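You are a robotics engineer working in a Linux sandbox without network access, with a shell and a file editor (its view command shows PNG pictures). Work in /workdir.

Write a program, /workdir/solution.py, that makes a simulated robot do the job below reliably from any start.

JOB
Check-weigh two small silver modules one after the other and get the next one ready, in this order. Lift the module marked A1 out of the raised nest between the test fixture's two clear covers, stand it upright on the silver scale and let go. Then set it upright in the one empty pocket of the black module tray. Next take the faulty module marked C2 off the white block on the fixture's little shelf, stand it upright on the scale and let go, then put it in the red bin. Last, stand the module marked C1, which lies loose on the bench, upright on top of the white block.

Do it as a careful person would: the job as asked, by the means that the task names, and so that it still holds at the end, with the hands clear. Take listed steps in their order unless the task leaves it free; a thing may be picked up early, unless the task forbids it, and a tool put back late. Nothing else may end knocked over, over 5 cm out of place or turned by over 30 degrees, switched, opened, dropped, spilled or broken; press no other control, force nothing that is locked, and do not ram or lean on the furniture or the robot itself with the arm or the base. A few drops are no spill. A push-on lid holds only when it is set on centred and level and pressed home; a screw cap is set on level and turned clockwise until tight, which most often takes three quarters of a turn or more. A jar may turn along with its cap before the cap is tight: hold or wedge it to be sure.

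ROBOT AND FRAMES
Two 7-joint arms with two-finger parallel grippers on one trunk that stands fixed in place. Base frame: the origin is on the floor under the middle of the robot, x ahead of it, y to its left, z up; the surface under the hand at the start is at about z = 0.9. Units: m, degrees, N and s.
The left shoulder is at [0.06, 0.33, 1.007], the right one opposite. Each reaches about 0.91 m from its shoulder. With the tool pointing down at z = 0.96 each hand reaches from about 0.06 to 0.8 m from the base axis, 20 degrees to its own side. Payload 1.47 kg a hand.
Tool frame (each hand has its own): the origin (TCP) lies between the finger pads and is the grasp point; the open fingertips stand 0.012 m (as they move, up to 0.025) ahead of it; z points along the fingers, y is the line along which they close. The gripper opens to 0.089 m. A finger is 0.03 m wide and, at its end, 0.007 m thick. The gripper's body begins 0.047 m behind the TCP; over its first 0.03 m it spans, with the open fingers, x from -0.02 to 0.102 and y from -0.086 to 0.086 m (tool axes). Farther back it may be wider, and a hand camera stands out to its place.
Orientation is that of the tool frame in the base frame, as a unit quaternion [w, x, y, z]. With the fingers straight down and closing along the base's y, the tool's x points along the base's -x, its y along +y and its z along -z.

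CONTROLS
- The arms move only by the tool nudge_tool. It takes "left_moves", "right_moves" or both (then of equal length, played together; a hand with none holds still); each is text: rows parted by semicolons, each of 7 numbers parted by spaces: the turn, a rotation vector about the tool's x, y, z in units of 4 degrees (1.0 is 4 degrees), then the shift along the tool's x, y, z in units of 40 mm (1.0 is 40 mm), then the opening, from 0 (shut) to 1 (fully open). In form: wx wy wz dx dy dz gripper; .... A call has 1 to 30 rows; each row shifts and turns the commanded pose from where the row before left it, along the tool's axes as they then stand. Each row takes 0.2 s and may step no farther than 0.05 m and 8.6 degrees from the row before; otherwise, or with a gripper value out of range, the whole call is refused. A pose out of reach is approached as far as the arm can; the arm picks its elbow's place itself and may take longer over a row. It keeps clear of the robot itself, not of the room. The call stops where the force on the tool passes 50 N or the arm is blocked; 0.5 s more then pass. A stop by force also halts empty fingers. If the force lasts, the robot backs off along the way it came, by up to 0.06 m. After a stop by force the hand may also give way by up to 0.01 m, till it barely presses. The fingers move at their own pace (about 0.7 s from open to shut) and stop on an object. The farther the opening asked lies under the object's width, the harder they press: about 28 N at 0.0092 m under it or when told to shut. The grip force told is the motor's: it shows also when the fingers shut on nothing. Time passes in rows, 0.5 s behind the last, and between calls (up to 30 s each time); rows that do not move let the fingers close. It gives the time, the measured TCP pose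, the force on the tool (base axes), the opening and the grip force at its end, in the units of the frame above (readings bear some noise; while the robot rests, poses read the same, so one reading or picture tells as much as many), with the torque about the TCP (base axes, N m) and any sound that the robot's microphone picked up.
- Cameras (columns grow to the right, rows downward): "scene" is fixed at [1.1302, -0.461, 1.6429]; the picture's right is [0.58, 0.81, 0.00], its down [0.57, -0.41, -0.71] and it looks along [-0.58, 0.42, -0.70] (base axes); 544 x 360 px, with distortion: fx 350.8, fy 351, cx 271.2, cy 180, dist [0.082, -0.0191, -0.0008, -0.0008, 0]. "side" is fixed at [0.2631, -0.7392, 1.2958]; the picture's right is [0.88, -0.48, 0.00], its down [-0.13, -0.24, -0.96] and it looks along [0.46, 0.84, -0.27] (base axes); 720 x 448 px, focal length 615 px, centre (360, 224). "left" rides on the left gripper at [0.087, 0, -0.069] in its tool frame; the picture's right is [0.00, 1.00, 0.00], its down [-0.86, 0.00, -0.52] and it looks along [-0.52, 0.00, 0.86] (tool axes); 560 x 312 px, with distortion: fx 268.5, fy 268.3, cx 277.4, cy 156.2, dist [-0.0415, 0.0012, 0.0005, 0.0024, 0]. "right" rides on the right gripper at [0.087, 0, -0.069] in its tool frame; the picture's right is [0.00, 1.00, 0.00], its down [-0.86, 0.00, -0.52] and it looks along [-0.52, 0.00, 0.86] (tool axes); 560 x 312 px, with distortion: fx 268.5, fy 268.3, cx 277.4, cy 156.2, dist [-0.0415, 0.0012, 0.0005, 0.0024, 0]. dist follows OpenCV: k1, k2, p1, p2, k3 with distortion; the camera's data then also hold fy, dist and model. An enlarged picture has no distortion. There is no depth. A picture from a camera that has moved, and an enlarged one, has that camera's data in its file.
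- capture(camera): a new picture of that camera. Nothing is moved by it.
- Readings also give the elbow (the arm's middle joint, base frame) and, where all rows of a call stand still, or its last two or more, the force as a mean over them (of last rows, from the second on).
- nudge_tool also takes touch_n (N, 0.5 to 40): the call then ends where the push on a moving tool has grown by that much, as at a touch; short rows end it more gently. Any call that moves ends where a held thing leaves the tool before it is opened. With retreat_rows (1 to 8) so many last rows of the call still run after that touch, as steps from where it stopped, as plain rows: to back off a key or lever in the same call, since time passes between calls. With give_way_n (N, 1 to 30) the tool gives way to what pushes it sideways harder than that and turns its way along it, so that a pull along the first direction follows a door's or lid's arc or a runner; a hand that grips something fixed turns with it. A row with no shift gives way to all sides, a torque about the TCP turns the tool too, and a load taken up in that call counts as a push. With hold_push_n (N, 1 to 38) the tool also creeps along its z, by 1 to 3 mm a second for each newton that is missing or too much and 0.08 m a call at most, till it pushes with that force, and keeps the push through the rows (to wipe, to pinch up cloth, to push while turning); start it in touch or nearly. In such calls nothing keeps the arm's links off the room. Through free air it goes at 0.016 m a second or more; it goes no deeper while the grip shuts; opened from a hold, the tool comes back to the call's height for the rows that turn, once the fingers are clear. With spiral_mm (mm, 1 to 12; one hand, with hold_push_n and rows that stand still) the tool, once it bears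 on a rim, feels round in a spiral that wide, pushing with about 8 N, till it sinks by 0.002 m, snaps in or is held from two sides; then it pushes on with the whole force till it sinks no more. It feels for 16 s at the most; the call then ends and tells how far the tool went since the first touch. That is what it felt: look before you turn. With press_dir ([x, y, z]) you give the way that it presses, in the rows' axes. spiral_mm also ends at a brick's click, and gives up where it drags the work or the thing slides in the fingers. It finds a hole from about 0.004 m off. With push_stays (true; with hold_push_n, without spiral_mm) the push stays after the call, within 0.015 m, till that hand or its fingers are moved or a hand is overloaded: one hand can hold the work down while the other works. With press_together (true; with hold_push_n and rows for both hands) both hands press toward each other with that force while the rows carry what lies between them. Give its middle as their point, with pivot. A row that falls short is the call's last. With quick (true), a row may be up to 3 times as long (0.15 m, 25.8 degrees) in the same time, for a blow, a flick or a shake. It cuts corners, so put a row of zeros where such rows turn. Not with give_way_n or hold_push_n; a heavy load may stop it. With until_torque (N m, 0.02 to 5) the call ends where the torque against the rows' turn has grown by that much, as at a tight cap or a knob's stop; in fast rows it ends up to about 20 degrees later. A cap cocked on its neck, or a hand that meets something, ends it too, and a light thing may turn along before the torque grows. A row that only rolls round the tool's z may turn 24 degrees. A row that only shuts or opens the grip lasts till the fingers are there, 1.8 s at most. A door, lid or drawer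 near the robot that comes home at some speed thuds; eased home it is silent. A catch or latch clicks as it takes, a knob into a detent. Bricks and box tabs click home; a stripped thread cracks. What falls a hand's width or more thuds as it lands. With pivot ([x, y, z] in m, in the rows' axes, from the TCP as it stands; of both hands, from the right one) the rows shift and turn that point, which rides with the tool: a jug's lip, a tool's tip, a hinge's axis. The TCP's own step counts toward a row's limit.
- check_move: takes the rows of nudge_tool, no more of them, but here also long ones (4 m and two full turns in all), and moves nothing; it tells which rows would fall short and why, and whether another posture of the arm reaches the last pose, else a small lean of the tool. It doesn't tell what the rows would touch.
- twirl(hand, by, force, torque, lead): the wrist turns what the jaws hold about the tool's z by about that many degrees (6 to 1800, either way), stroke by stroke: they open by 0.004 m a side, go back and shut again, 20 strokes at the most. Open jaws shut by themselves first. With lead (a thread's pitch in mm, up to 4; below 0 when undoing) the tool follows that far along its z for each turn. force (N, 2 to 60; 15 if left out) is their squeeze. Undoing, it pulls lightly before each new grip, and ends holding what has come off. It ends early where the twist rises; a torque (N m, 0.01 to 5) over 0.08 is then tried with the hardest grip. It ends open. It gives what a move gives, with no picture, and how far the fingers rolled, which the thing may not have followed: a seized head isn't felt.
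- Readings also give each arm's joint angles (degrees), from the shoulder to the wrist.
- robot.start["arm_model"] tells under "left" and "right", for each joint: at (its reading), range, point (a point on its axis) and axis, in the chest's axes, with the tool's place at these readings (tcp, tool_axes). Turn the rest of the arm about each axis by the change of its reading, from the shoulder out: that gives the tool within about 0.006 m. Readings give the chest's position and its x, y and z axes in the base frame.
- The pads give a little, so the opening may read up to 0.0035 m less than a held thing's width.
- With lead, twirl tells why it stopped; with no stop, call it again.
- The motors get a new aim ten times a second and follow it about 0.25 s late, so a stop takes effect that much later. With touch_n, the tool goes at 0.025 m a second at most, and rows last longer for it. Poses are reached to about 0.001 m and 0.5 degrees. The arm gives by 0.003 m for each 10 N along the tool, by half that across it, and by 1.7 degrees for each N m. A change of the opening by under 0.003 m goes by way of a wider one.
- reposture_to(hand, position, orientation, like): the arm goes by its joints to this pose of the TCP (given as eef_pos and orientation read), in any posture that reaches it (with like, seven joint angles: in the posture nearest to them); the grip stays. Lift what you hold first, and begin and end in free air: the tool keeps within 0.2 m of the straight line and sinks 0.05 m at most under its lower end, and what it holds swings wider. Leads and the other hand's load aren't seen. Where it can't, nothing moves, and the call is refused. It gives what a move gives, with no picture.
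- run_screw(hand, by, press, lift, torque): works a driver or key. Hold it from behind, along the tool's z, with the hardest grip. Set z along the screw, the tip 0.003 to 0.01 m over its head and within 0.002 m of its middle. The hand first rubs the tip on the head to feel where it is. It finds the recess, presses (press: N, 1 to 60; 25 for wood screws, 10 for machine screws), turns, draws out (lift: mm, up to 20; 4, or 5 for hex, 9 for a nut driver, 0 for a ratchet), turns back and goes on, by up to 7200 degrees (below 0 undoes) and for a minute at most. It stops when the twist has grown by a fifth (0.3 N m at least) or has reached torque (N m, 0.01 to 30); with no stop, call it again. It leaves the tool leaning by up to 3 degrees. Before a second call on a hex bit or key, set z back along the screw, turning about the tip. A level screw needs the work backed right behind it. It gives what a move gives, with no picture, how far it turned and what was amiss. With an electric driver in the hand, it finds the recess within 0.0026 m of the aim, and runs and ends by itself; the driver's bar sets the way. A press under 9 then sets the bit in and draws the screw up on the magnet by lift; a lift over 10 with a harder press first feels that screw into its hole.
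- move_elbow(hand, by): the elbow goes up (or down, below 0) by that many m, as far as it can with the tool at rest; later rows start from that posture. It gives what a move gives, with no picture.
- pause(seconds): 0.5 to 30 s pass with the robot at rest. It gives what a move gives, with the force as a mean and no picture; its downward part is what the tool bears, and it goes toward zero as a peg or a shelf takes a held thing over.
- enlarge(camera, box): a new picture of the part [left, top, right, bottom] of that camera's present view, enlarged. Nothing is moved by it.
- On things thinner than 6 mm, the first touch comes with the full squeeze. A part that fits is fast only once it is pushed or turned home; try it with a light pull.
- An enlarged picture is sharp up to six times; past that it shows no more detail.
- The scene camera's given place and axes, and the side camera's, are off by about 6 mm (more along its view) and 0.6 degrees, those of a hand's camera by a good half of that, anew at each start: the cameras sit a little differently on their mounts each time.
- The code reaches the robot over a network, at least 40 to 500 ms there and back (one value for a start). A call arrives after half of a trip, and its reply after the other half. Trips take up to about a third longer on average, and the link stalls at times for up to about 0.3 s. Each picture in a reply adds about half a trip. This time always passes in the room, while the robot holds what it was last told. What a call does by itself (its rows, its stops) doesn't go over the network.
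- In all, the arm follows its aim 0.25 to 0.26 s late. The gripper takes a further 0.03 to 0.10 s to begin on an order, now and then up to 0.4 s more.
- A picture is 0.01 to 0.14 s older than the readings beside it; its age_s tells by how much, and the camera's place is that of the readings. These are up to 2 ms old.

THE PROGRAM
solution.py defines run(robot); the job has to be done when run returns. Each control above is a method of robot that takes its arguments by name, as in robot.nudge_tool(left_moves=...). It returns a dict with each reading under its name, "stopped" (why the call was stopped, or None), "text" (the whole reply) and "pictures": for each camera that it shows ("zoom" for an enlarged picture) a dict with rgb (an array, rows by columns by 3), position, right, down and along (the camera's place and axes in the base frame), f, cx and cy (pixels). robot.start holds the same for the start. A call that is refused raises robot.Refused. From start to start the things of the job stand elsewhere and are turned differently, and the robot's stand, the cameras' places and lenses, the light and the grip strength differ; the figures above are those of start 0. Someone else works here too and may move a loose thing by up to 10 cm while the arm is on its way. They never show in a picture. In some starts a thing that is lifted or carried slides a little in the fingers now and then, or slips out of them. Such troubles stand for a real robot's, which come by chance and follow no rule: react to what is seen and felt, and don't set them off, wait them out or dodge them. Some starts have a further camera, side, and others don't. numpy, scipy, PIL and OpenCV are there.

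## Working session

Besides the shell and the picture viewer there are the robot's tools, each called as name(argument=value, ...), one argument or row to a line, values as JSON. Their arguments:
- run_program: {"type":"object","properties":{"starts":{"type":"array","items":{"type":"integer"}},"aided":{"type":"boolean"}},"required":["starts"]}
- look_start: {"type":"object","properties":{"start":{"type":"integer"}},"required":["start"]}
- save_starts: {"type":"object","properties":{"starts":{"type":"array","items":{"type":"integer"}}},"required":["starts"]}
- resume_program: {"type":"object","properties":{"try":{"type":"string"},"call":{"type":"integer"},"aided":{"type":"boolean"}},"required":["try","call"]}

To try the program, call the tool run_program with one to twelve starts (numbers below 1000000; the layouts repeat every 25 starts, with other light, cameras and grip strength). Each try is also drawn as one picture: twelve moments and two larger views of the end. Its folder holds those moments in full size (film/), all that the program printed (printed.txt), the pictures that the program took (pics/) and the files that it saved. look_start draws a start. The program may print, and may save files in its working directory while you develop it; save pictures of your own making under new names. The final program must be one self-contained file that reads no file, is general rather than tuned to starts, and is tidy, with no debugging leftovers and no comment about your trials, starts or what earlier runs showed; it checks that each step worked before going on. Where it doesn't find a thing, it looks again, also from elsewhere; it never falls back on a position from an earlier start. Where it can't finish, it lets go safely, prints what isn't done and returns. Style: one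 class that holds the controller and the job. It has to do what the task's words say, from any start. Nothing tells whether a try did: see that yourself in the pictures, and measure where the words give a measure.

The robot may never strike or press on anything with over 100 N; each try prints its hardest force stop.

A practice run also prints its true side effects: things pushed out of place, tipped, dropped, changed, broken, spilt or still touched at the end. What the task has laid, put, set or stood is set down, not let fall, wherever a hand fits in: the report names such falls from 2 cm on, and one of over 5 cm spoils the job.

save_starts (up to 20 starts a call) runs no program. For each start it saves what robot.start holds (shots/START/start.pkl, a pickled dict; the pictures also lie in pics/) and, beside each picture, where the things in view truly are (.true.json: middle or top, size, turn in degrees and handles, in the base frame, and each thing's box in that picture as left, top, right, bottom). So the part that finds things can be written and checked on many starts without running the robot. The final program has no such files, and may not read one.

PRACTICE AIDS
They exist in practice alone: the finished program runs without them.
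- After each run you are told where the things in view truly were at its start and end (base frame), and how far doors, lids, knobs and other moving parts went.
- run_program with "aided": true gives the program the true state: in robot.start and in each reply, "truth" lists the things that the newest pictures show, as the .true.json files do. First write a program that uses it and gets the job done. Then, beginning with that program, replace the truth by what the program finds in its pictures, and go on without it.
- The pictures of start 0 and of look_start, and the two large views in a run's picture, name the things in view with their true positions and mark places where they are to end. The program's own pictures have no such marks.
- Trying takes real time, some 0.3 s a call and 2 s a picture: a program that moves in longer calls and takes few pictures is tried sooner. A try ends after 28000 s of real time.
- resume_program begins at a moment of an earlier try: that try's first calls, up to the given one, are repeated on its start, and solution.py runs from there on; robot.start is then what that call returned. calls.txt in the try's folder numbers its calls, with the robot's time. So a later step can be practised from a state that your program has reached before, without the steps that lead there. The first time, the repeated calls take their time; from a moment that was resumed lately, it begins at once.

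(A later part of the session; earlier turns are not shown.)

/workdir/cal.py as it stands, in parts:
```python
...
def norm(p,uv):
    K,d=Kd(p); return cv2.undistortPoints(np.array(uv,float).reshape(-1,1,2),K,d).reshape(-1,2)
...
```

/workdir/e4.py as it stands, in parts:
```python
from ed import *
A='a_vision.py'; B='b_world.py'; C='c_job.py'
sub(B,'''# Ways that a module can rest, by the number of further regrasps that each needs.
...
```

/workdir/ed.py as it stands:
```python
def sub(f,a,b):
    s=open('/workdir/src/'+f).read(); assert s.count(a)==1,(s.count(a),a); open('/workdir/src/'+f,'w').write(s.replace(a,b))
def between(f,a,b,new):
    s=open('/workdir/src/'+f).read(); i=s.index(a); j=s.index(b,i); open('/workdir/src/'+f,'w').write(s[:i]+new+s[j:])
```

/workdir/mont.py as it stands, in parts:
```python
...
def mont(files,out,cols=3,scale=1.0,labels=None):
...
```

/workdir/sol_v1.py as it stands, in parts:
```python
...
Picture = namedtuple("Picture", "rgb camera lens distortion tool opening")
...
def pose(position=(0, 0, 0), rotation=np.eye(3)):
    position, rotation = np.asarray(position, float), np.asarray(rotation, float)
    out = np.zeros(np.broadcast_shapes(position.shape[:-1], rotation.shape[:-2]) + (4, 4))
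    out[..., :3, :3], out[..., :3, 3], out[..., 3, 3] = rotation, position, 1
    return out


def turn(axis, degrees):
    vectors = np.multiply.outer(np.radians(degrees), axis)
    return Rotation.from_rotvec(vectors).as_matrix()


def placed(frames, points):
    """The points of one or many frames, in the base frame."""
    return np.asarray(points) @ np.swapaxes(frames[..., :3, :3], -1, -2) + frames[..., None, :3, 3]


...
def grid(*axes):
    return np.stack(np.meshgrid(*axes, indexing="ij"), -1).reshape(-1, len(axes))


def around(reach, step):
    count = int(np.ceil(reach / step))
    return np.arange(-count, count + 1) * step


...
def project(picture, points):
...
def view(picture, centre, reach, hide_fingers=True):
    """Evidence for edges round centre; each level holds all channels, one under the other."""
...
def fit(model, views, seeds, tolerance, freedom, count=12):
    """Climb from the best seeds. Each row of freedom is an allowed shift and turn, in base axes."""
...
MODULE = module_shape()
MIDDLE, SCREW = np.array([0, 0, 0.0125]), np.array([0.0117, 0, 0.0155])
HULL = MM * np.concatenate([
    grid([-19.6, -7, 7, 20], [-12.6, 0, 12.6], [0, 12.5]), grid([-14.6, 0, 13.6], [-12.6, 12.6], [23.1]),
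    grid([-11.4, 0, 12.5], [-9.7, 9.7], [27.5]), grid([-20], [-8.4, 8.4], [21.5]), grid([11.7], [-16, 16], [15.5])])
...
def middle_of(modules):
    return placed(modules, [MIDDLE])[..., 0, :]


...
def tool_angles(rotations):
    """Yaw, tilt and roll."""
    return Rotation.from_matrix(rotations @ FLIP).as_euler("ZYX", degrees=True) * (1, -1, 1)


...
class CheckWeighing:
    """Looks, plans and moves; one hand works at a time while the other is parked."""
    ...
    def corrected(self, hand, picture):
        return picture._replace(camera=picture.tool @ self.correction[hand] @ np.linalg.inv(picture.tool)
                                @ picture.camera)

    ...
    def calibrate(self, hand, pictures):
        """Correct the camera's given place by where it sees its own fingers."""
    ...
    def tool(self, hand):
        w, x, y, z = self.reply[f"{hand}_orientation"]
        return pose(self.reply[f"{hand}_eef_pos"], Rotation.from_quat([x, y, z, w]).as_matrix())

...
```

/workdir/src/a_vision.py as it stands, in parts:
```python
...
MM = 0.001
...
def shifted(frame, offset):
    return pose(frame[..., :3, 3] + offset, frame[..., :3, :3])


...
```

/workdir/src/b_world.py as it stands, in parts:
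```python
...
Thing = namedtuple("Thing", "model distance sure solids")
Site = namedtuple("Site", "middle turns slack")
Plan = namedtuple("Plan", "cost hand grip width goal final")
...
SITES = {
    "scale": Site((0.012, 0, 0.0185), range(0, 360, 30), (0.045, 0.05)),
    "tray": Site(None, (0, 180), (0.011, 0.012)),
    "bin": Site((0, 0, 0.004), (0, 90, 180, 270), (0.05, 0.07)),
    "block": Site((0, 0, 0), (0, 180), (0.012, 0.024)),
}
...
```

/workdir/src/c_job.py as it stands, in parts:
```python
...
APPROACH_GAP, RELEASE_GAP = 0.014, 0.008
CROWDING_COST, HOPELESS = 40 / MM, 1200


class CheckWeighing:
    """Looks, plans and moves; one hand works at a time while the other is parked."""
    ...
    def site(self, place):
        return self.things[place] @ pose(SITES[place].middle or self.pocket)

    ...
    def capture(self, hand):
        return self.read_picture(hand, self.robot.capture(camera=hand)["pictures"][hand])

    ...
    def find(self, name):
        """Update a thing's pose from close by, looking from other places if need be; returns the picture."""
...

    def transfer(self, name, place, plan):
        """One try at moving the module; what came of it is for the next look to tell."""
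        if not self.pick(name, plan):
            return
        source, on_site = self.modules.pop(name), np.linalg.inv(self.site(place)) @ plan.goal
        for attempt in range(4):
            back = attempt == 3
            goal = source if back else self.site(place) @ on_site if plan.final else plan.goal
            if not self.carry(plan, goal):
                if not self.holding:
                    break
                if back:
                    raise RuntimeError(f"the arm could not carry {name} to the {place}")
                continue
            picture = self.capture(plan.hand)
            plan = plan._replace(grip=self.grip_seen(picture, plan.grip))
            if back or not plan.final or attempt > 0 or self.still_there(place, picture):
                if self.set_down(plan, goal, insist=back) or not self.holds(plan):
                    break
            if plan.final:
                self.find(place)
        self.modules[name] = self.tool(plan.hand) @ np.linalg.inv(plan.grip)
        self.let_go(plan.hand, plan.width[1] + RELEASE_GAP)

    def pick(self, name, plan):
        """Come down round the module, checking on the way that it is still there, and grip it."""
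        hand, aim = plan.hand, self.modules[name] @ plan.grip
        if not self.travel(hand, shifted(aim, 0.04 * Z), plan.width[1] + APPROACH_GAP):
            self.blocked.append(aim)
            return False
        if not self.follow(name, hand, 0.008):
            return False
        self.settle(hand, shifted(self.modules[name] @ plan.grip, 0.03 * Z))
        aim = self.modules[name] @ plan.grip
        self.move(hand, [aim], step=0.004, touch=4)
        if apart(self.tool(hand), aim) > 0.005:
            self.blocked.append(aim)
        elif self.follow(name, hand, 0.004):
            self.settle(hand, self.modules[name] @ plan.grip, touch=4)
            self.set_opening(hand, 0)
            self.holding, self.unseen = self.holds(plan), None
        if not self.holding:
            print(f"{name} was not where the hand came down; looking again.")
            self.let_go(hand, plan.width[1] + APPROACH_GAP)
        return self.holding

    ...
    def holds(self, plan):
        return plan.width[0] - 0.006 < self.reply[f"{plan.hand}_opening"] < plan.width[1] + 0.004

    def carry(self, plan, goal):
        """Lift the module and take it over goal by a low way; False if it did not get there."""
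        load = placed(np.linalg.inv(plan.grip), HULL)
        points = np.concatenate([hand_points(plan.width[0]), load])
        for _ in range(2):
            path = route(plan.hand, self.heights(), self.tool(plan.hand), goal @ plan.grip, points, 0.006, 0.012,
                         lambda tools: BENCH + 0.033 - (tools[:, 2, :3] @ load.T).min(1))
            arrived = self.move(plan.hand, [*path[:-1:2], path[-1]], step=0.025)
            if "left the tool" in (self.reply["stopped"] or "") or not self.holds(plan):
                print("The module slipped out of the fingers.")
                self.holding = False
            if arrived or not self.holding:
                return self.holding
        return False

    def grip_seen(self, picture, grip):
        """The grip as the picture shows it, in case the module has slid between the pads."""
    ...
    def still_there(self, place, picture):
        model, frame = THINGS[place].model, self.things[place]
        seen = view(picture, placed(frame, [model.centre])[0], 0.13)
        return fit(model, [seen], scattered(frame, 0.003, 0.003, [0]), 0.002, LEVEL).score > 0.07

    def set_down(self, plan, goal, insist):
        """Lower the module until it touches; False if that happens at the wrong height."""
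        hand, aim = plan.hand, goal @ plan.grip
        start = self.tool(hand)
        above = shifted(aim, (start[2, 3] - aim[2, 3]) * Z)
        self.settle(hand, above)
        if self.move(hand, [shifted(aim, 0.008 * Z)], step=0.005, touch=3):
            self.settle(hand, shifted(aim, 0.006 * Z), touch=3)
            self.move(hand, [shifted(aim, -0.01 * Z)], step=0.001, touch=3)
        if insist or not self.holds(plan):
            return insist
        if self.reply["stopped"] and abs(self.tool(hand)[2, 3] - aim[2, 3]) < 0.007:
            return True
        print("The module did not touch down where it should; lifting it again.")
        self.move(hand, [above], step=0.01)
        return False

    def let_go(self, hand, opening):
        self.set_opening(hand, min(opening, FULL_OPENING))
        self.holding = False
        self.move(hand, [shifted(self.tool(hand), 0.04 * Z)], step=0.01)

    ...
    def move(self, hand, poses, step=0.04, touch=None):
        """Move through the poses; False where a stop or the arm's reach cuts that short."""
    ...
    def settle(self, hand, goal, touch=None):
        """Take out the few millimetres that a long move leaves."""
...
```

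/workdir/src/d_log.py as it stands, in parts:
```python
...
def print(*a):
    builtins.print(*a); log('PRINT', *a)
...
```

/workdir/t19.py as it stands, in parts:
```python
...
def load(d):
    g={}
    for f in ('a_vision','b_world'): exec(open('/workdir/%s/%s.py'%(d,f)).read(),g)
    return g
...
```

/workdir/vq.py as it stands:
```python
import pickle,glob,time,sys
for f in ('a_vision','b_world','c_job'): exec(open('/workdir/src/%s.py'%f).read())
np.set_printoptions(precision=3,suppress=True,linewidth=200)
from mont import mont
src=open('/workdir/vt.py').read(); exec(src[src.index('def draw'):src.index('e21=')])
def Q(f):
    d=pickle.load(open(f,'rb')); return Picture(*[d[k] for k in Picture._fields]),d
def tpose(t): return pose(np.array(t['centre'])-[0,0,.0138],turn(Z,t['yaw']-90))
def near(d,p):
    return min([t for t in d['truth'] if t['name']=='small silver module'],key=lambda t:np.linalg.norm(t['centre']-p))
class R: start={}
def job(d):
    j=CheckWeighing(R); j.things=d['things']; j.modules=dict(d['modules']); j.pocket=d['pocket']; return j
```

```bash
cd /workdir && cmp solution.py sol_v1.py && head -20 runs/023_start112/printed.txt && ls runs/023_start112 && ls runs/023_start112/film && ls runs/023_start112/pics | grep -c png && awk 'NR<=330{print $1,$2,$4}' runs/023_start112/calls.txt | grep -v nudge | awk '{printf "%s@%s:%s ",$1,$2,substr($3,1,3)}' | cut -c1-3000
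```

```text
The module slipped out of the fingers.
A1 rests at the scale.
A1 rests at the tray.
The module did not touch down where it should; lifting it again.
The module did not touch down where it should; lifting it again.
The module did not touch down where it should; lifting it again.
C2 rests at the scale.
C2 rests at the bin.
The module did not touch down where it should; lifting it again.
The module did not touch down where it should; lifting it again.
The module did not touch down where it should; lifting it again.
The module did not touch down where it should; lifting it again.
The module did not touch down where it should; lifting it again.
The module did not touch down where it should; lifting it again.
The module did not touch down where it should; lifting it again.
The module did not touch down where it should; lifting it again.
The module did not touch down where it should; lifting it again.
The module did not touch down where it should; lifting it again.
The module did not touch down where it should; lifting it again.
The module did not touch down where it should; lifting it again.
calls.txt
film
film.png
pics
printed.txt
solution.py
00_0s.png
01_51s.png
02_89s.png
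03_135s.png
04_249s.png
05_345s.png
06_430s.png
07_591s.png
08_811s.png
09_1002s.png
10_1171s.png
11_1304s.png
286
4@13.6:cap 6@16.7:cap 9@23.8:cap 11@26.9:cap 14@42.4:cap 16@50.6:cap 17@50.7:enl 19@52.8:cap 20@52.9:enl 23@59.6:cap 25@63.1:cap 28@71.7:cap 29@73.1:cap 30@73.2:enl 32@75.8:cap 33@76.0:enl 34@76.7:che 36@80.1:cap 40@84.4:cap 47@96.6:cap 49@100.5:cap 51@105.0:cap 53@108.0:cap 56@114.9:cap 61@120.4:cap 64@126.6:cap 65@126.8:enl 67@128.8:cap 68@128.9:enl 70@132.1:cap 71@132.2:enl 73@135.3:cap 74@135.5:enl 76@164.9:cap 77@165.0:enl 79@167.1:cap 80@167.2:enl 82@170.3:cap 83@170.5:enl 85@173.7:cap 86@173.8:enl 87@203.9:che 89@207.4:cap 94@212.9:cap 97@220.8:cap 106@232.0:cap 108@234.3:cap 109@235.7:cap 110@235.8:enl 112@237.9:cap 113@238.1:enl 116@245.6:cap 118@249.3:cap 119@250.9:cap 120@251.1:enl 122@253.2:cap 123@253.3:enl 124@254.2:che 126@256.6:cap 130@261.1:cap 134@266.6:cap 144@279.7:cap 146@282.3:cap 147@284.0:cap 148@284.2:enl 150@286.3:cap 151@286.4:enl 153@290.3:cap 155@293.4:cap 156@295.0:cap 157@295.1:enl 159@297.2:cap 160@297.4:enl 162@302.3:che 164@307.6:cap 169@312.9:cap 174@320.0:cap 181@327.3:cap 183@330.8:cap 188@336.0:cap 190@339.6:cap 195@344.9:cap 197@350.8:cap 203@358.6:cap 205@361.6:cap 207@364.6:cap 208@364.7:enl 210@366.8:cap 211@367.0:enl 212@369.4:che 214@387.0:cap 217@390.4:cap 223@398.6:cap 230@408.4:cap 232@410.6:cap 233@412.4:cap 234@412.5:enl 236@414.6:cap 237@414.8:enl 240@421.8:cap 242@425.2:cap 243@426.8:cap 244@426.9:enl 246@429.1:cap 247@429.2:enl 248@430.1:che 250@432.8:cap 253@436.5:cap 257@443.5:cap 265@456.3:cap 267@458.8:cap 268@460.3:cap 269@460.5:enl 271@462.6:cap 272@462.7:enl 274@466.9:cap 277@474.3:cap 278@475.9:cap 279@476.1:enl 281@478.2:cap 282@478.3:enl 283@479.3:che 285@481.9:cap 289@486.4:cap 292@491.8:cap 301@503.7:cap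 303@507.5:cap 312@519.9:cap 314@523.2:cap 321@533.1:cap 323@537.1:cap 
```

View /workdir/runs/023_start112/film.png

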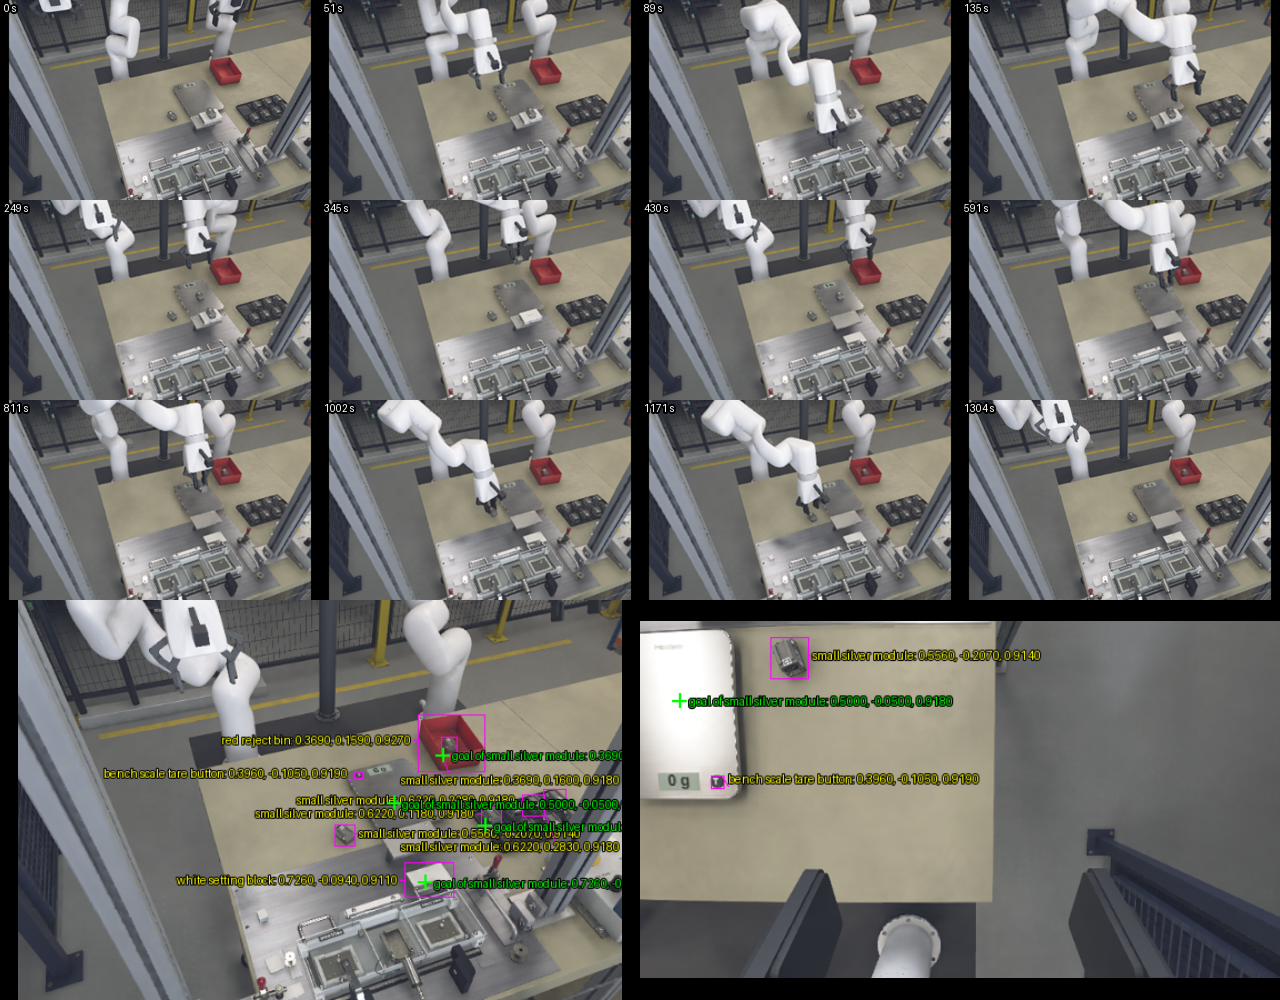

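```bash
cd /workdir && ls runs/023_start112/pics | grep png | awk -F_ '$1>=160 && $1<=232' | tr '\n' ' '; cat mont.py; sed -n 162,225p runs/023_start112/calls.txt | awk '{printf "%s@%s:%s ",$1,$2,substr($4,1,3)}'; cat runs/023_start112/pics/$(ls runs/023_start112/pics | grep json | sed -n 60p)
```

```text
170_left.png 172_left.png 173_left.png 174_zoom.png 176_left.png 177_zoom.png 179_left.png 182_left.png 183_left.png 184_zoom.png 186_left.png 187_zoom.png 191_right.png 197_right.png 202_right.png 210_right.png 212_right.png 217_right.png 219_right.png 225_right.png 227_right.png import sys,cv2,numpy as np
def mont(files,out,cols=3,scale=1.0,labels=None):
    ims=[cv2.imread(f) if isinstance(f,str) else f for f in files]
    h=max(i.shape[0] for i in ims); w=max(i.shape[1] for i in ims)
    rows=(len(ims)+cols-1)//cols
    M=np.zeros((rows*h,cols*w,3),np.uint8)
    for k,i in enumerate(ims):
        i=i.copy()
        lab=labels[k] if labels else (files[k][-34:] if isinstance(files[k],str) else str(k))
        cv2.putText(i,lab,(3,14),0,0.45,(0,255,255),1)
        M[k//cols*h:k//cols*h+i.shape[0],k%cols*w:k%cols*w+i.shape[1]]=i
    if scale!=1: M=cv2.resize(M,None,fx=scale,fy=scale,interpolation=cv2.INTER_AREA if scale<1 else cv2.INTER_CUBIC)
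    cv2.imwrite(out,M)
if __name__=='__main__':
    mont(sys.argv[4:],sys.argv[1],int(sys.argv[2]),float(sys.argv[3]))
162@302.3:che 163@307.5:nud 164@307.6:cap 165@309.0:nud 166@309.8:nud 167@310.6:nud 168@312.8:nud 169@312.9:cap 170@314.0:nud 171@315.4:nud 172@318.9:nud 173@319.9:nud 174@320.0:cap 175@321.8:nud 176@322.6:nud 177@323.4:nud 178@324.4:nud 179@325.1:nud 180@327.2:nud 181@327.3:cap 182@330.7:nud 183@330.8:cap 184@331.8:nud 185@332.9:nud 186@333.7:nud 187@335.9:nud 188@336.0:cap 189@339.6:nud 190@339.6:cap 191@340.8:nud 192@341.8:nud 193@342.6:nud 194@344.8:nud 195@344.9:cap 196@350.7:nud 197@350.8:cap 198@351.9:nud 199@353.0:nud 200@354.2:nud 201@355.6:nud 202@358.5:nud 203@358.6:cap 204@361.5:nud 205@361.6:cap 206@364.5:nud 207@364.6:cap 208@364.7:enl 209@366.8:nud 210@366.8:cap 211@367.0:enl 212@369.4:che 213@386.9:nud 214@387.0:cap 215@388.1:nud 216@390.3:nud 217@390.4:cap 218@391.5:nud 219@392.3:nud 220@393.1:nud 221@394.5:nud 222@398.5:nud 223@398.6:cap 224@400.3:nud 225@401.1:nud {"position": [0.5703, -0.0464, 1.0647], "right": [0.0186, -0.9998, 0.0], "down": [-0.8534, -0.0158, 0.521], "along": [-0.5209, -0.0098, -0.8536], "f": 268.5, "cx": 277.4, "cy": 156.2, "fy": 268.3, "dist": [-0.0415, 0.0012, 0.0005, 0.0024, 0], "model": "radial", "age_s": 0.016}
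```

```bash
cd /workdir && P=runs/023_start112/pics; F=$(ls $P | grep png | awk -F_ '$1>=179 && $1<=262'); echo $F; python - <<E
import json
for f in """$F""".split():
    d=json.load(open('$P/'+f.replace('.png','.json'))); print(f,d['position'],d['along'])
E
python mont.py /tmp/m.png 4 0.75 $(for f in $F; do echo $P/$f; done | grep -v zoom | head -20)
```

```text
179_left.png 182_left.png 183_left.png 184_zoom.png 186_left.png 187_zoom.png 191_right.png 197_right.png 202_right.png 210_right.png 212_right.png 217_right.png 219_right.png 225_right.png 227_right.png 233_right.png 235_right.png 238_right.png 239_zoom.png 241_right.png 242_zoom.png 246_right.png 249_right.png 255_right.png
179_left.png [0.4532, -0.0462, 1.2184] [0.0004, -0.005, -1.0]
182_left.png [0.6494, -0.0761, 1.2445] [-0.0053, 0.0066, -1.0]
183_left.png [0.6492, -0.0761, 1.2447] [-0.0049, 0.0064, -1.0]
184_zoom.png [0.6492, -0.0761, 1.2447] [-0.005, 0.0064, -1.0]
186_left.png [0.6489, 0.022, 1.2454] [-0.0058, 0.0011, -1.0]
187_zoom.png [0.6489, 0.022, 1.2454] [-0.0058, 0.0012, -1.0]
191_right.png [0.7082, -0.0791, 1.1273] [-0.362, 0.0012, -0.9322]
197_right.png [0.7092, -0.0791, 1.087] [-0.3619, 0.0013, -0.9322]
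202_right.png [0.5539, -0.0477, 1.0488] [-0.3613, 0.0007, -0.9325]
210_right.png [0.4537, -0.0486, 1.2163] [-0.0064, -0.0003, -1.0]
212_right.png [0.5551, -0.0471, 1.0485] [-0.3612, -0.0008, -0.9325]
217_right.png [0.4524, -0.0468, 1.2149] [0.0002, -0.0009, -1.0]
219_right.png [0.5566, -0.0456, 1.0485] [-0.3596, 0.0011, -0.9332]
225_right.png [0.4532, -0.0466, 1.2169] [-0.0015, -0.0052, -1.0]
227_right.png [0.7093, -0.08, 1.0982] [-0.3647, 0.0021, -0.9311]
233_right.png [0.4525, -0.0471, 1.2173] [0.0004, 0.0072, -1.0]
235_right.png [0.6489, -0.0813, 1.258] [-0.0009, -0.0001, -1.0]
238_right.png [0.6774, -0.0795, 1.2278] [-0.0036, -0.0019, -1.0]
239_zoom.png [0.6774, -0.0794, 1.2278] [-0.0035, -0.0019, -1.0]
241_right.png [0.6792, 0.0219, 1.2265] [-0.0028, 0.0002, -1.0]
242_zoom.png [0.6791, 0.0221, 1.2266] [-0.0027, 0.0003, -1.0]
246_right.png [0.7359, -0.0864, 1.1154] [-0.356, 0.0489, -0.9332]
249_right.png [0.7383, -0.0882, 1.077] [-0.3554, 0.0521, -0.9332]
255_right.png [0.5534, -0.0468, 1.0547] [-0.3563, 0.0024, -0.9343]
```

View /tmp/m.png

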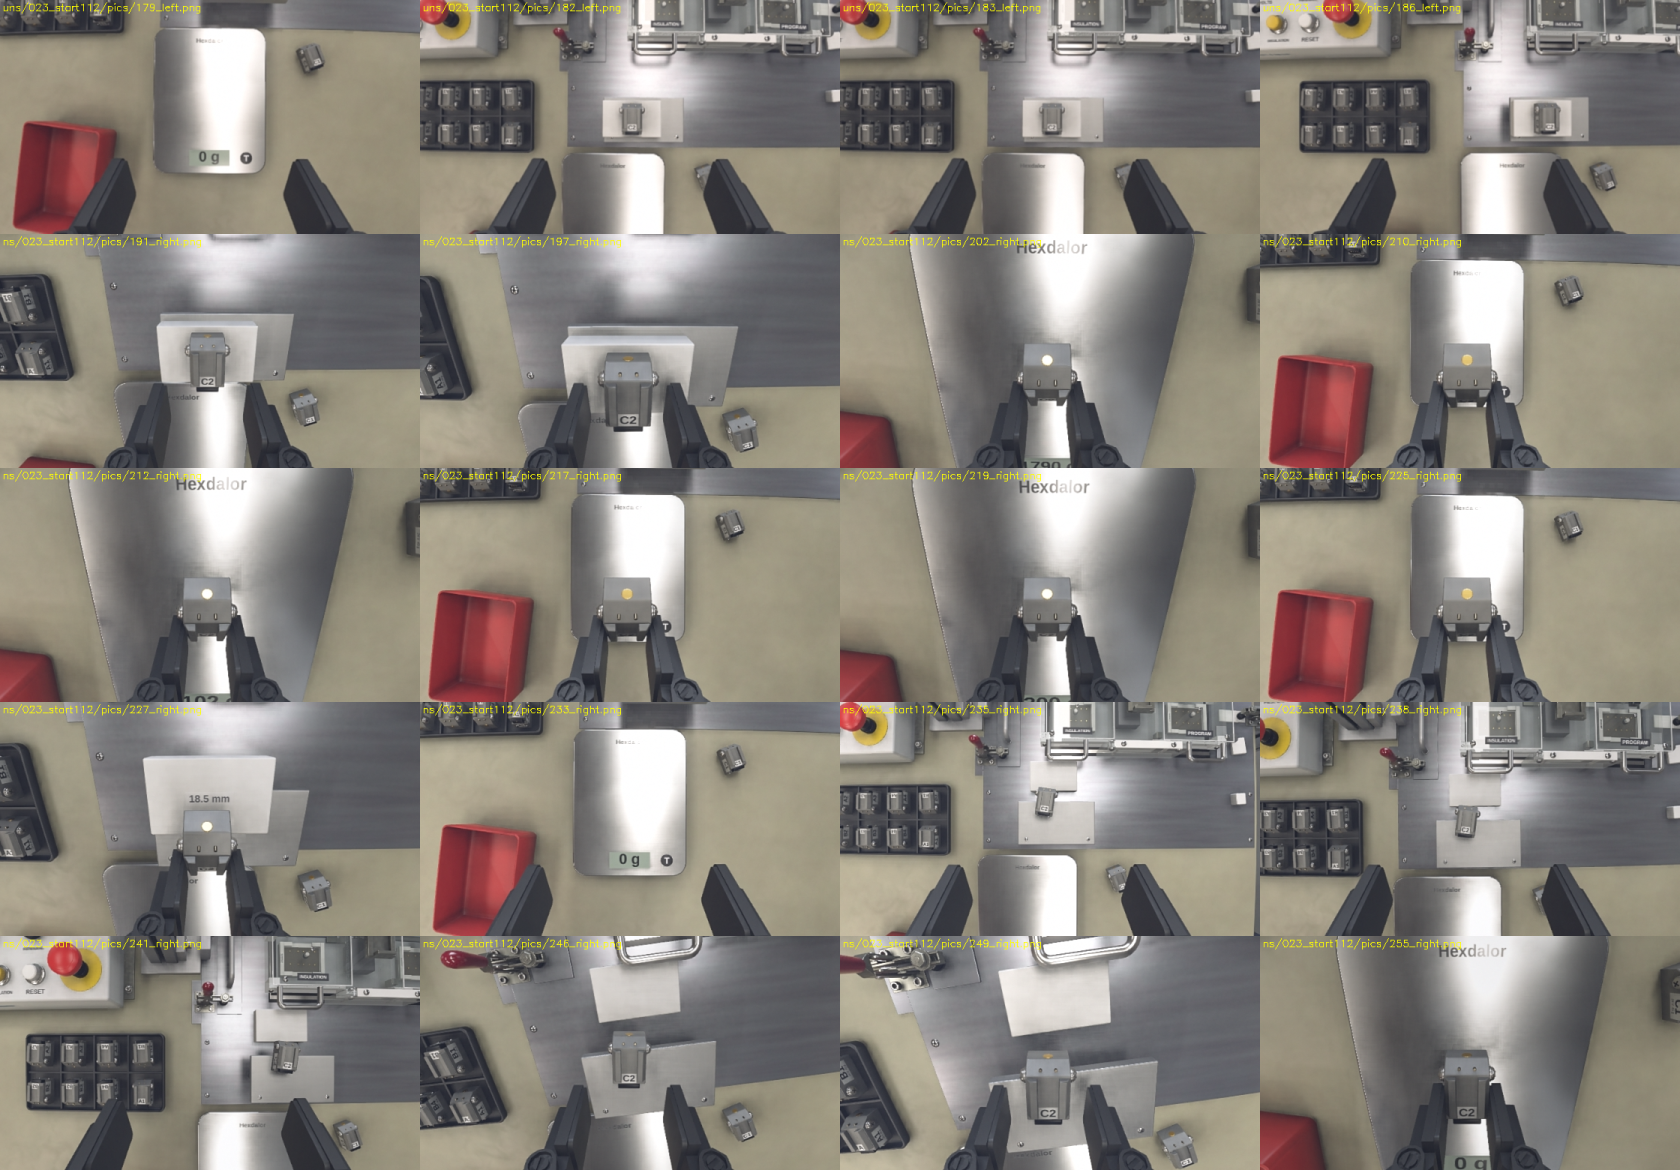

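```bash
cd /workdir && cat > solution.py <<'E'
import pickle
def run(robot):
    s=robot.start
    print(s['text'][:700])
    o=robot.capture(camera='right')
    for t in o.get('truth',[]):
        if 'module' in t['name'] or 'block' in t['name']: print(t)
    pickle.dump((s,o),open('s.pkl','wb'))
    o=robot.capture(camera='scene')
    for t in o.get('truth',[]):
        if 'block' in t['name']: print(t)
E
```

```text
(no output)
```

resume_program(
  try="023_start112",
  call=172,
  aided=true,
)

```text
start 112: the program ran to its end; ended at 316 s after 2 calls; force stops 0; side effects: spare module tipped; spare module was dropped, not set down; picture: runs/024_start112/film.png
truly, at the start (base frame, m): small silver module middle [0.848, -0.229, 0.96], turned 90.0 degrees; bench scale pan top [0.5, -0.05, 0.918], turned -90.0 degrees; corner tray pocket top [0.622, 0.118, 0.904], turned -90.0 degrees; small silver module middle [0.649, -0.079, 0.987], turned 90.0 degrees; red reject bin top [0.369, 0.159, 0.902], turned 82.0 degrees; small silver module middle [0.55, -0.206, 0.914], turned 111.0 degrees; white setting block middle [0.649, -0.079, 0.964], turned 90.0 degrees; red reject bin middle [0.369, 0.159, 0.927], turned 82.0 degrees; bench scale middle [0.482, -0.05, 0.909], turned -90.0 degrees; bench scale tare button middle [0.396, -0.105, 0.919], slid to -0.0 (shut 0.0, open 0.002); small silver module middle [0.622, 0.173, 0.918], turned -88.0 degrees; small silver module middle [0.622, 0.228, 0.918], turned -90.0 degrees; small silver module middle [0.682, 0.118, 0.918], turned -87.0 degrees; black module tray middle [0.652, 0.2, 0.906], turned -90.0 degrees; small silver module middle [0.622, 0.283, 0.918], turned -92.0 degrees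; small silver module middle [0.682, 0.173, 0.918], turned -89.0 degrees
truly, at the end (base frame, m): small silver module middle [0.63, 0.119, 0.918], turned 90.0 degrees; bench scale pan top [0.5, -0.05, 0.918], turned -90.0 degrees; corner tray pocket top [0.622, 0.118, 0.904], turned -90.0 degrees; small silver module middle [0.521, -0.185, 0.915], turned 32.0 degrees; red reject bin top [0.369, 0.159, 0.902], turned 82.0 degrees; small silver module middle [0.551, -0.207, 0.914], turned 115.0 degrees; white setting block middle [0.649, -0.079, 0.964], turned 90.0 degrees; bench scale middle [0.482, -0.05, 0.909], turned -90.0 degrees; bench scale tare button middle [0.396, -0.105, 0.919], slid to -0.0 (shut 0.0, open 0.002); right clamp lever middle [0.765, 0.02, 0.957], turned to -0.0 degrees (shut 0.0, open 59.0); right clamp bar middle [0.765, -0.004, 0.917], turned to -1.0 degrees (shut -3.0, open 90.0); small silver module middle [0.682, 0.118, 0.918], turned -87.0 degrees; small silver module middle [0.622, 0.173, 0.918], turned -88.0 degrees; small silver module middle [0.682, 0.173, 0.918], turned -89.0 degrees; steel earthing plate middle [0.82, -0.015, 0.921], turned 90.0 degrees; insulation test cover middle [0.835, -0.126, 0.932], turned to -0.0 degrees (shut 0.0, open 100.0)
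truly, parts that move: bench scale tare button slides from 0 (shut) to 2 (open) mm: -0 at the start, -0 to -0 on the way, -0 at the end; insulation test cover turns from 0 (shut) to 100 (open) degrees: -0 at the start, -0 to -0 on the way, -0 at the end; right clamp lever turns from 0 (shut) to 59 (open) degrees: -0 at the start, -0 to -0 on the way, -0 at the end; right clamp bar turns from -3 (shut) to 90 (open) degrees: -1 at the start, -1 to -1 on the way, -1 at the end; programming cover turns from 0 (shut) to 100 (open) degrees: -0 at the start, -0 to -0 on the way, -0 at the end; test probe slides from 0 (shut) to 12 (open) mm: -0 at the start, -0 to -0 on the way, -0 at the end; red emergency stop slides from 0 (shut) to 8 (open) mm: 0 at the start, 0 to 0 on the way, 0 at the end; white reset key slides from 0 (shut) to 4 (open) mm: -0 at the start, -0 to -0 on the way, -0 at the end
clock: 315.4
left_eef_pos: [0.3596, 0.4197, 1.2222]
left_orientation: [0.0, 0.976, -0.002, 0.218]
left_contact_force: [0.5, -0.4, -0.5]
left_wrist_torque: [-0.01, 0.02, -0.02]
left_opening: 0.0887
left_grip_force: 0.1
left_joint angles: [-15.2, -44.6, -4.3, 119.6, 5.0, 81.0, -19.0]
left_elbow: [-0.104, 0.2923, 1.2549]
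right_eef_pos: [0.5469, -0.0716, 0.992]
right_orientation: [0.002, 0.996, 0.002, 0.085]
right_contact_force: [0.3, 0.2, 0.3]
right_wrist_torque: [-0.04, 0.01, 0.02]
right_opening: 0.0
right_grip_force: 22.3
right_joint angles: [55.5, 9.3, -27.6, 105.1, -0.7, 58.1, 28.7]
right_elbow: [0.1347, -0.2679, 1.2911]
right joints allow a turn about the tool's z of: [150.0, -200.0]
chest
{'name': 'small silver module', 'centre': [0.63, 0.119, 0.918], 'size': [0.032, 0.04, 0.028], 'yaw': 90.0, 'tilt': 0, 'foot_top_z': [0.904, 0.931]}
{'name': 'small silver module', 'centre': [0.521, -0.185, 0.915], 'size': [0.032, 0.04, 0.028], 'yaw': 32.0, 'tilt': 90, 'foot_top_z': [0.896, 0.933]}
{'name': 'small silver module', 'centre': [0.551, -0.207, 0.914], 'size': [0.032, 0.04, 0.028], 'yaw': 115.0, 'tilt': 0, 'foot_top_z': [0.9, 0.927]}
{'name': 'white setting block', 'centre': [0.649, -0.079, 0.964], 'size': [0.079, 0.05, 0.018], 'yaw': 90.0, 'tilt': 0, 'foot_top_z': [0.955, 0.973]}
{'name': 'small silver module', 'centre': [0.682, 0.118, 0.918], 'size': [0.032, 0.04, 0.028], 'yaw': -87.0, 'tilt': 0, 'foot_top_z': [0.904, 0.931]}
{'name': 'small silver module', 'centre': [0.622, 0.173, 0.918], 'size': [0.032, 0.04, 0.028], 'yaw': -88.0, 'tilt': 0, 'foot_top_z': [0.904, 0.931]}
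{'name': 'small silver module', 'centre': [0.682, 0.173, 0.918], 'size': [0.032, 0.04, 0.028], 'yaw': -89.0, 'tilt': 0, 'foot_top_z': [0.904, 0.931]}
{'name': 'white setting block', 'centre': [0.649, -0.079, 0.964], 'size': [0.079, 0.05, 0.018], 'yaw': 90.0, 'tilt': 0, 'foot_top_z': [0.955, 0.973]}
```

```bash
cd /workdir && cp sol_v1.py solution.py && cat > t32.py <<'E'
from vq import *
import json
s,o=pickle.load(open('runs/024_start112/s.pkl','rb')); print(s['stopped'], '|', s['text'][-300:])
D='runs/023_start112/pics/'
import os
mount=pose((0.087,0,-0.069),Rotation.from_matrix(np.column_stack([[0,1,0],[-0.857,0,-0.515],[-0.515,0,0.857]])).as_matrix())
def load(n,op):
    f=glob.glob(D+'%03d_*.png'%n)[0]; d=json.load(open(f[:-3]+'json'))
    cam=pose(d['position'],Rotation.from_matrix(np.column_stack([d['right'],d['down'],d['along']])).as_matrix())
    return Picture(cv2.imread(f)[...,::-1].copy(),cam,np.array([d['f'],d.get('fy',d['f']),d['cx'],d['cy']]),d.get('dist',np.zeros(5)),cam@np.linalg.inv(mount),op)
class R: start={}
j=CheckWeighing(R)
first=sorted(glob.glob(D+'*right.png'))[:4]; print(first)
j.calibrate('right',[load(int(os.path.basename(f)[:3]),0.0888) for f in first if not f.endswith('000_right.png')][:2]); print(j.correction['right'][:3,3])
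ims=[]
for n in (202,210,212,219,227,255):
    p=j.corrected('right',load(n,0.024))
    across,closing,along=p.tool[:3,:3].T; middle=p.tool[:3,3]+0.018*along+0.008*across
    seen=view(p,middle,0.06); steps=around(0.024,0.003)
    rot=turn(closing,around(180,7))@turn(Z,0)
    mids=middle+grid(steps,steps)@np.array([across,along])
    seeds=pose(mids[:,None]-rot@MIDDLE,rot).reshape(-1,4,4)
    fr=np.array([[*across,0,0,0],[*along,0,0,0],[*closing/3,0,0,0],[0,0,0,*closing]])
    t=time.time(); f=fit(MODULE,[seen],seeds,0.002,fr,24)
    print(n,'tool',p.tool[:3,3],tool_angles(p.tool[:3,:3]).round(),'score %.3f'%f.score,'pitch %.0f'%np.degrees(np.arctan2(f.pose[2,0],f.pose[0,0])),'middle in tool',(np.linalg.inv(p.tool)@np.append(middle_of(f.pose),1))[:3]*1000,'lowest %.4f'%placed(f.pose,HULL)[:,2].min(),'%.1fs'%(time.time()-t))
    im=cv2.resize(p.rgb[...,::-1],None,fx=3,fy=3,interpolation=cv2.INTER_CUBIC)
    for q in project(p,placed(f.pose,MODULE.points)): cv2.circle(im,tuple((q*3+1).astype(int)),1,(0,0,255),-1)
    ims.append(im[330:830,600:1060])
mont(ims,'/tmp/m.png',3,1.0)
E
python t32.py
```

```text
stopped in row 8 (right hand): the held thing left the tool; the commanded pose is now the measured one | 0.2679, 1.2911]
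right joints allow a turn about the tool's z of: [150.0, -200.0]
chest position: [0.0002, 0.0, 1.0069]
chest axes: [[1.0, 0.0, -0.0001], [0.0, 1.0, -0.0001], [0.0001, 0.0001, 1.0]]
stopped in row 8 (right hand): the held thing left the tool; the commanded pose is now the measured one
['runs/023_start112/pics/000_right.png', 'runs/023_start112/pics/006_right.png', 'runs/023_start112/pics/009_right.png', 'runs/023_start112/pics/019_right.png']
[0.002 0.001 0.003]
202 tool [ 0.48  -0.048  0.966] [ 0. 10.  0.] score 0.319 pitch 62 middle in tool [14.235  0.231 39.205] lowest 0.9065 0.3s
210 tool [ 0.414 -0.049  1.113] [ 0. 31. -0.] score 0.426 pitch 82 middle in tool [14.73   0.209 37.68 ] lowest 1.0664 0.3s
212 tool [ 0.481 -0.047  0.966] [-0. 10. -0.] score 0.285 pitch 64 middle in tool [15.424  0.263 39.134] lowest 0.9066 0.3s
219 tool [ 0.483 -0.045  0.966] [-0. 10.  0.] score 0.284 pitch 65 middle in tool [15.554  0.203 39.333] lowest 0.9064 0.3s
227 tool [ 0.635 -0.08   1.016] [-0. 10.  0.] score 0.307 pitch 61 middle in tool [14.13   0.316 40.243] lowest 0.9551 0.3s
255 tool [ 0.48  -0.046  0.971] [-0. 10.  0.] score 0.315 pitch 0 middle in tool [ 8.567  0.01  28.434] lowest 0.9324 0.3s
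```

View /tmp/m.png

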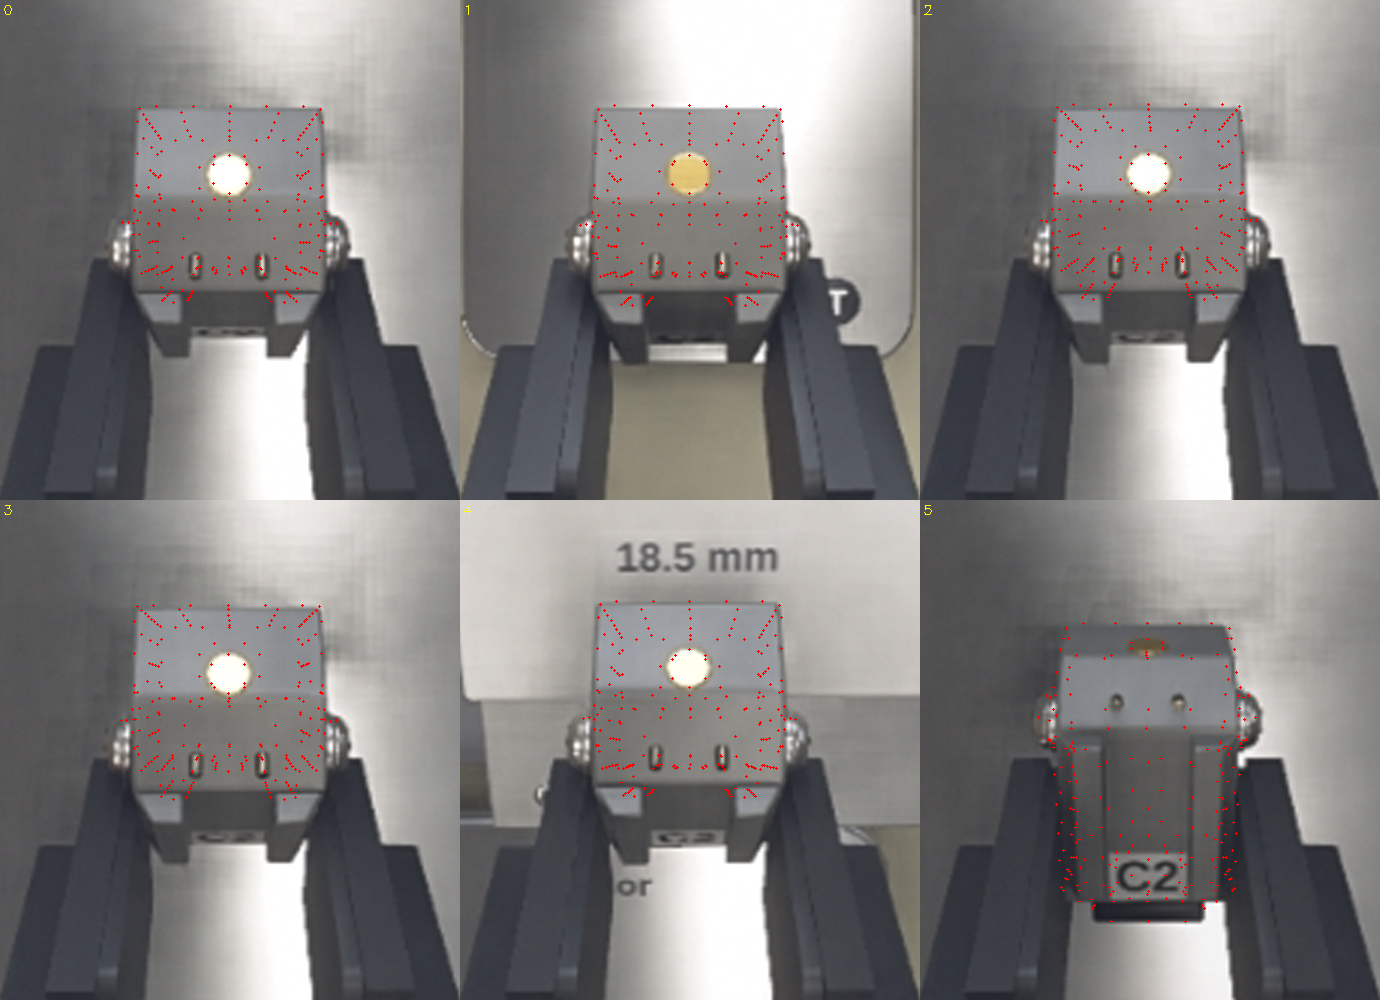

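```bash
cd /workdir && cp -r src src_023 && python - <<'E'
from ed import *
sub('b_world.py','Site = namedtuple("Site", "middle turns slack")','Site = namedtuple("Site", "middle turns slack snug")')
sub('b_world.py','(0.045, 0.05)),','(0.045, 0.05), False),')
sub('b_world.py','(0.011, 0.012)),','(0.011, 0.012), True),')
sub('b_world.py','(0.05, 0.07)),','(0.05, 0.07), False),')
sub('b_world.py','(0.012, 0.024)),','(0.012, 0.024), True),')
sub('c_job.py','''CROWDING_COST, HOPELESS = 40 / MM, 1200
''','''CROWDING_COST, HOPELESS = 40 / MM, 1200
# How much lower than planned a module can hang once it has slid in the fingers.
SAG = 0.028
''')
between('c_job.py','    def transfer(self','    def pick(self','''    def transfer(self, name, place, plan):
        """One try at moving the module, or back to where it was; what came of it is for the next look to tell."""
        if not self.pick(name, plan):
            return
        source, on_site = self.modules.pop(name), np.linalg.inv(self.site(place)) @ plan.goal
        slack = 0.007 if plan.final and SITES[place].snug else SAG
        for attempt in range(3):
            back = attempt == 2
            if attempt == 1 and plan.final:
                self.find(place)
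            goal = source if back else self.site(place) @ on_site if plan.final else plan.goal
            if not self.carry(plan, goal):
                if not self.holding:
                    break
                if back:
                    raise RuntimeError(f"the arm could not carry {name} to the {place}")
                continue
            picture = self.capture(plan.hand)
            plan = plan._replace(grip=self.grip_seen(picture, plan.grip))
            if attempt > 0 or not plan.final or self.still_there(place, picture):
                if self.set_down(plan, goal) < slack or back or not self.holds(plan):
                    break
                print(f"{name} did not touch down where it should; lifting it again.")
                self.move(plan.hand, [shifted(self.tool(plan.hand), SAG * Z)], step=0.01)
        self.modules[name] = self.tool(plan.hand) @ np.linalg.inv(plan.grip)
        self.let_go(plan.hand, plan.width[1] + RELEASE_GAP)

''')
sub('c_job.py','goal @ plan.grip, points, 0.006, 0.012,','goal @ plan.grip, points, 0.006, SAG,')
between('c_job.py','    def set_down(self','    def let_go(self','''    def set_down(self, plan, goal):
        """Lower the module until it touches; returns by how much that misses the goal's height."""
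        hand, aim = plan.hand, goal @ plan.grip
        self.settle(hand, shifted(aim, (self.tool(hand)[2, 3] - aim[2, 3]) * Z))
        if self.move(hand, [shifted(aim, 0.008 * Z)], step=0.005, touch=3):
            self.settle(hand, shifted(aim, 0.006 * Z), touch=3)
            self.move(hand, [shifted(aim, -0.01 * Z)], step=0.001, touch=3)
        return abs(self.tool(hand)[2, 3] - aim[2, 3]) if self.reply["stopped"] else np.inf

''')
E
grep -h INHAND runs/01[1-9]*/log.txt runs/020*/log.txt | python -c "
import sys,re,numpy as np
r=[]
for l in sys.stdin:
    m=re.match(r'INHAND shift \[(.*?)\] turn (\S+) lean (\S+)(.*)',l); v=np.array(m[1].split(),float)
    e=re.search(r'tilt (\S+) err \[(.*?)\]',m[4])
    r.append((np.linalg.norm(v),v,m[2],m[3],e and e[1],e and e[2]))
print(len(r))
for x in sorted(r,key=lambda x:-x[0])[:22]: print('%.1f'%x[0],*x[1:])
"
```

```text
175
21.3 [ -1.3   0.8 -21.2] 10 90 90 -0.  -0.1 -2.4
17.8 [  9.7   0.3 -14.9] 44 135 179  10.4   0.2 -16.9
17.5 [ -0.9   0.1 -17.5] 1 1 0  0.8  0.2 -1.6
16.7 [  4.7   2.7 -15.8] 0 0 2 0.9 0.3 0.9
11.3 [-11.3   0.9  -0.4] 17 90 89 -3.  -0.1 -2.2
7.2 [-4.7  0.4 -5.5] 11 31 23 -4.1  0.5 -5.1
6.9 [-4.8  1.1 -4.9] 9 90 90 -6.7 -0.4 -4.7
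6.4 [-2.6 -0.6 -5.8] 13 33 27  0.3  0.  -2.7
6.0 [ 2.5 -2.3 -4.9] 7 90 90  3.3 -4.8 -7.2
4.5 [ 0.9  0.8 -4.3] 1 1 2  0.8  0.8 -0.4
4.1 [-1.1 -1.6 -3.6] 13 33 21 -2.4 -2.3 -4.7
4.1 [-2.3 -0.5 -3.3] 0 70 70 -0.1 -0.6 -1.1
4.0 [ 0.9 -0.4 -3.9] 2 3 2 -0.3 -0.7  0. 
3.9 [-0.  -0.8 -3.8] 2 2 2 -1.2 -0.7 -0.7
3.4 [-1.5  0.  -3.1] 7 27 18 -1.7  0.4 -3.2
3.3 [-2.2  0.2 -2.4] 6 26 19 -3.4  0.8 -3.9
3.2 [-0.1  0.2 -3.2] 1 71 70 -0.3  1.1 -0.5
3.0 [-0.2 -0.2 -3. ] 8 8 8 -0.1 -0.4  0.3
3.0 [-2.3  0.1 -1.9] 2 161 160 -1.6  0.5 -1.7
3.0 [ 2.  -2.2  0. ] 4 20 20  1.3 -1.4  0.4
2.8 [ 0.2  0.3 -2.8] 1 71 70  0.8 -0.8 -0.9
2.5 [-1.   0.2 -2.3] 4 5 2 -0.1  0.3 -1.3
```

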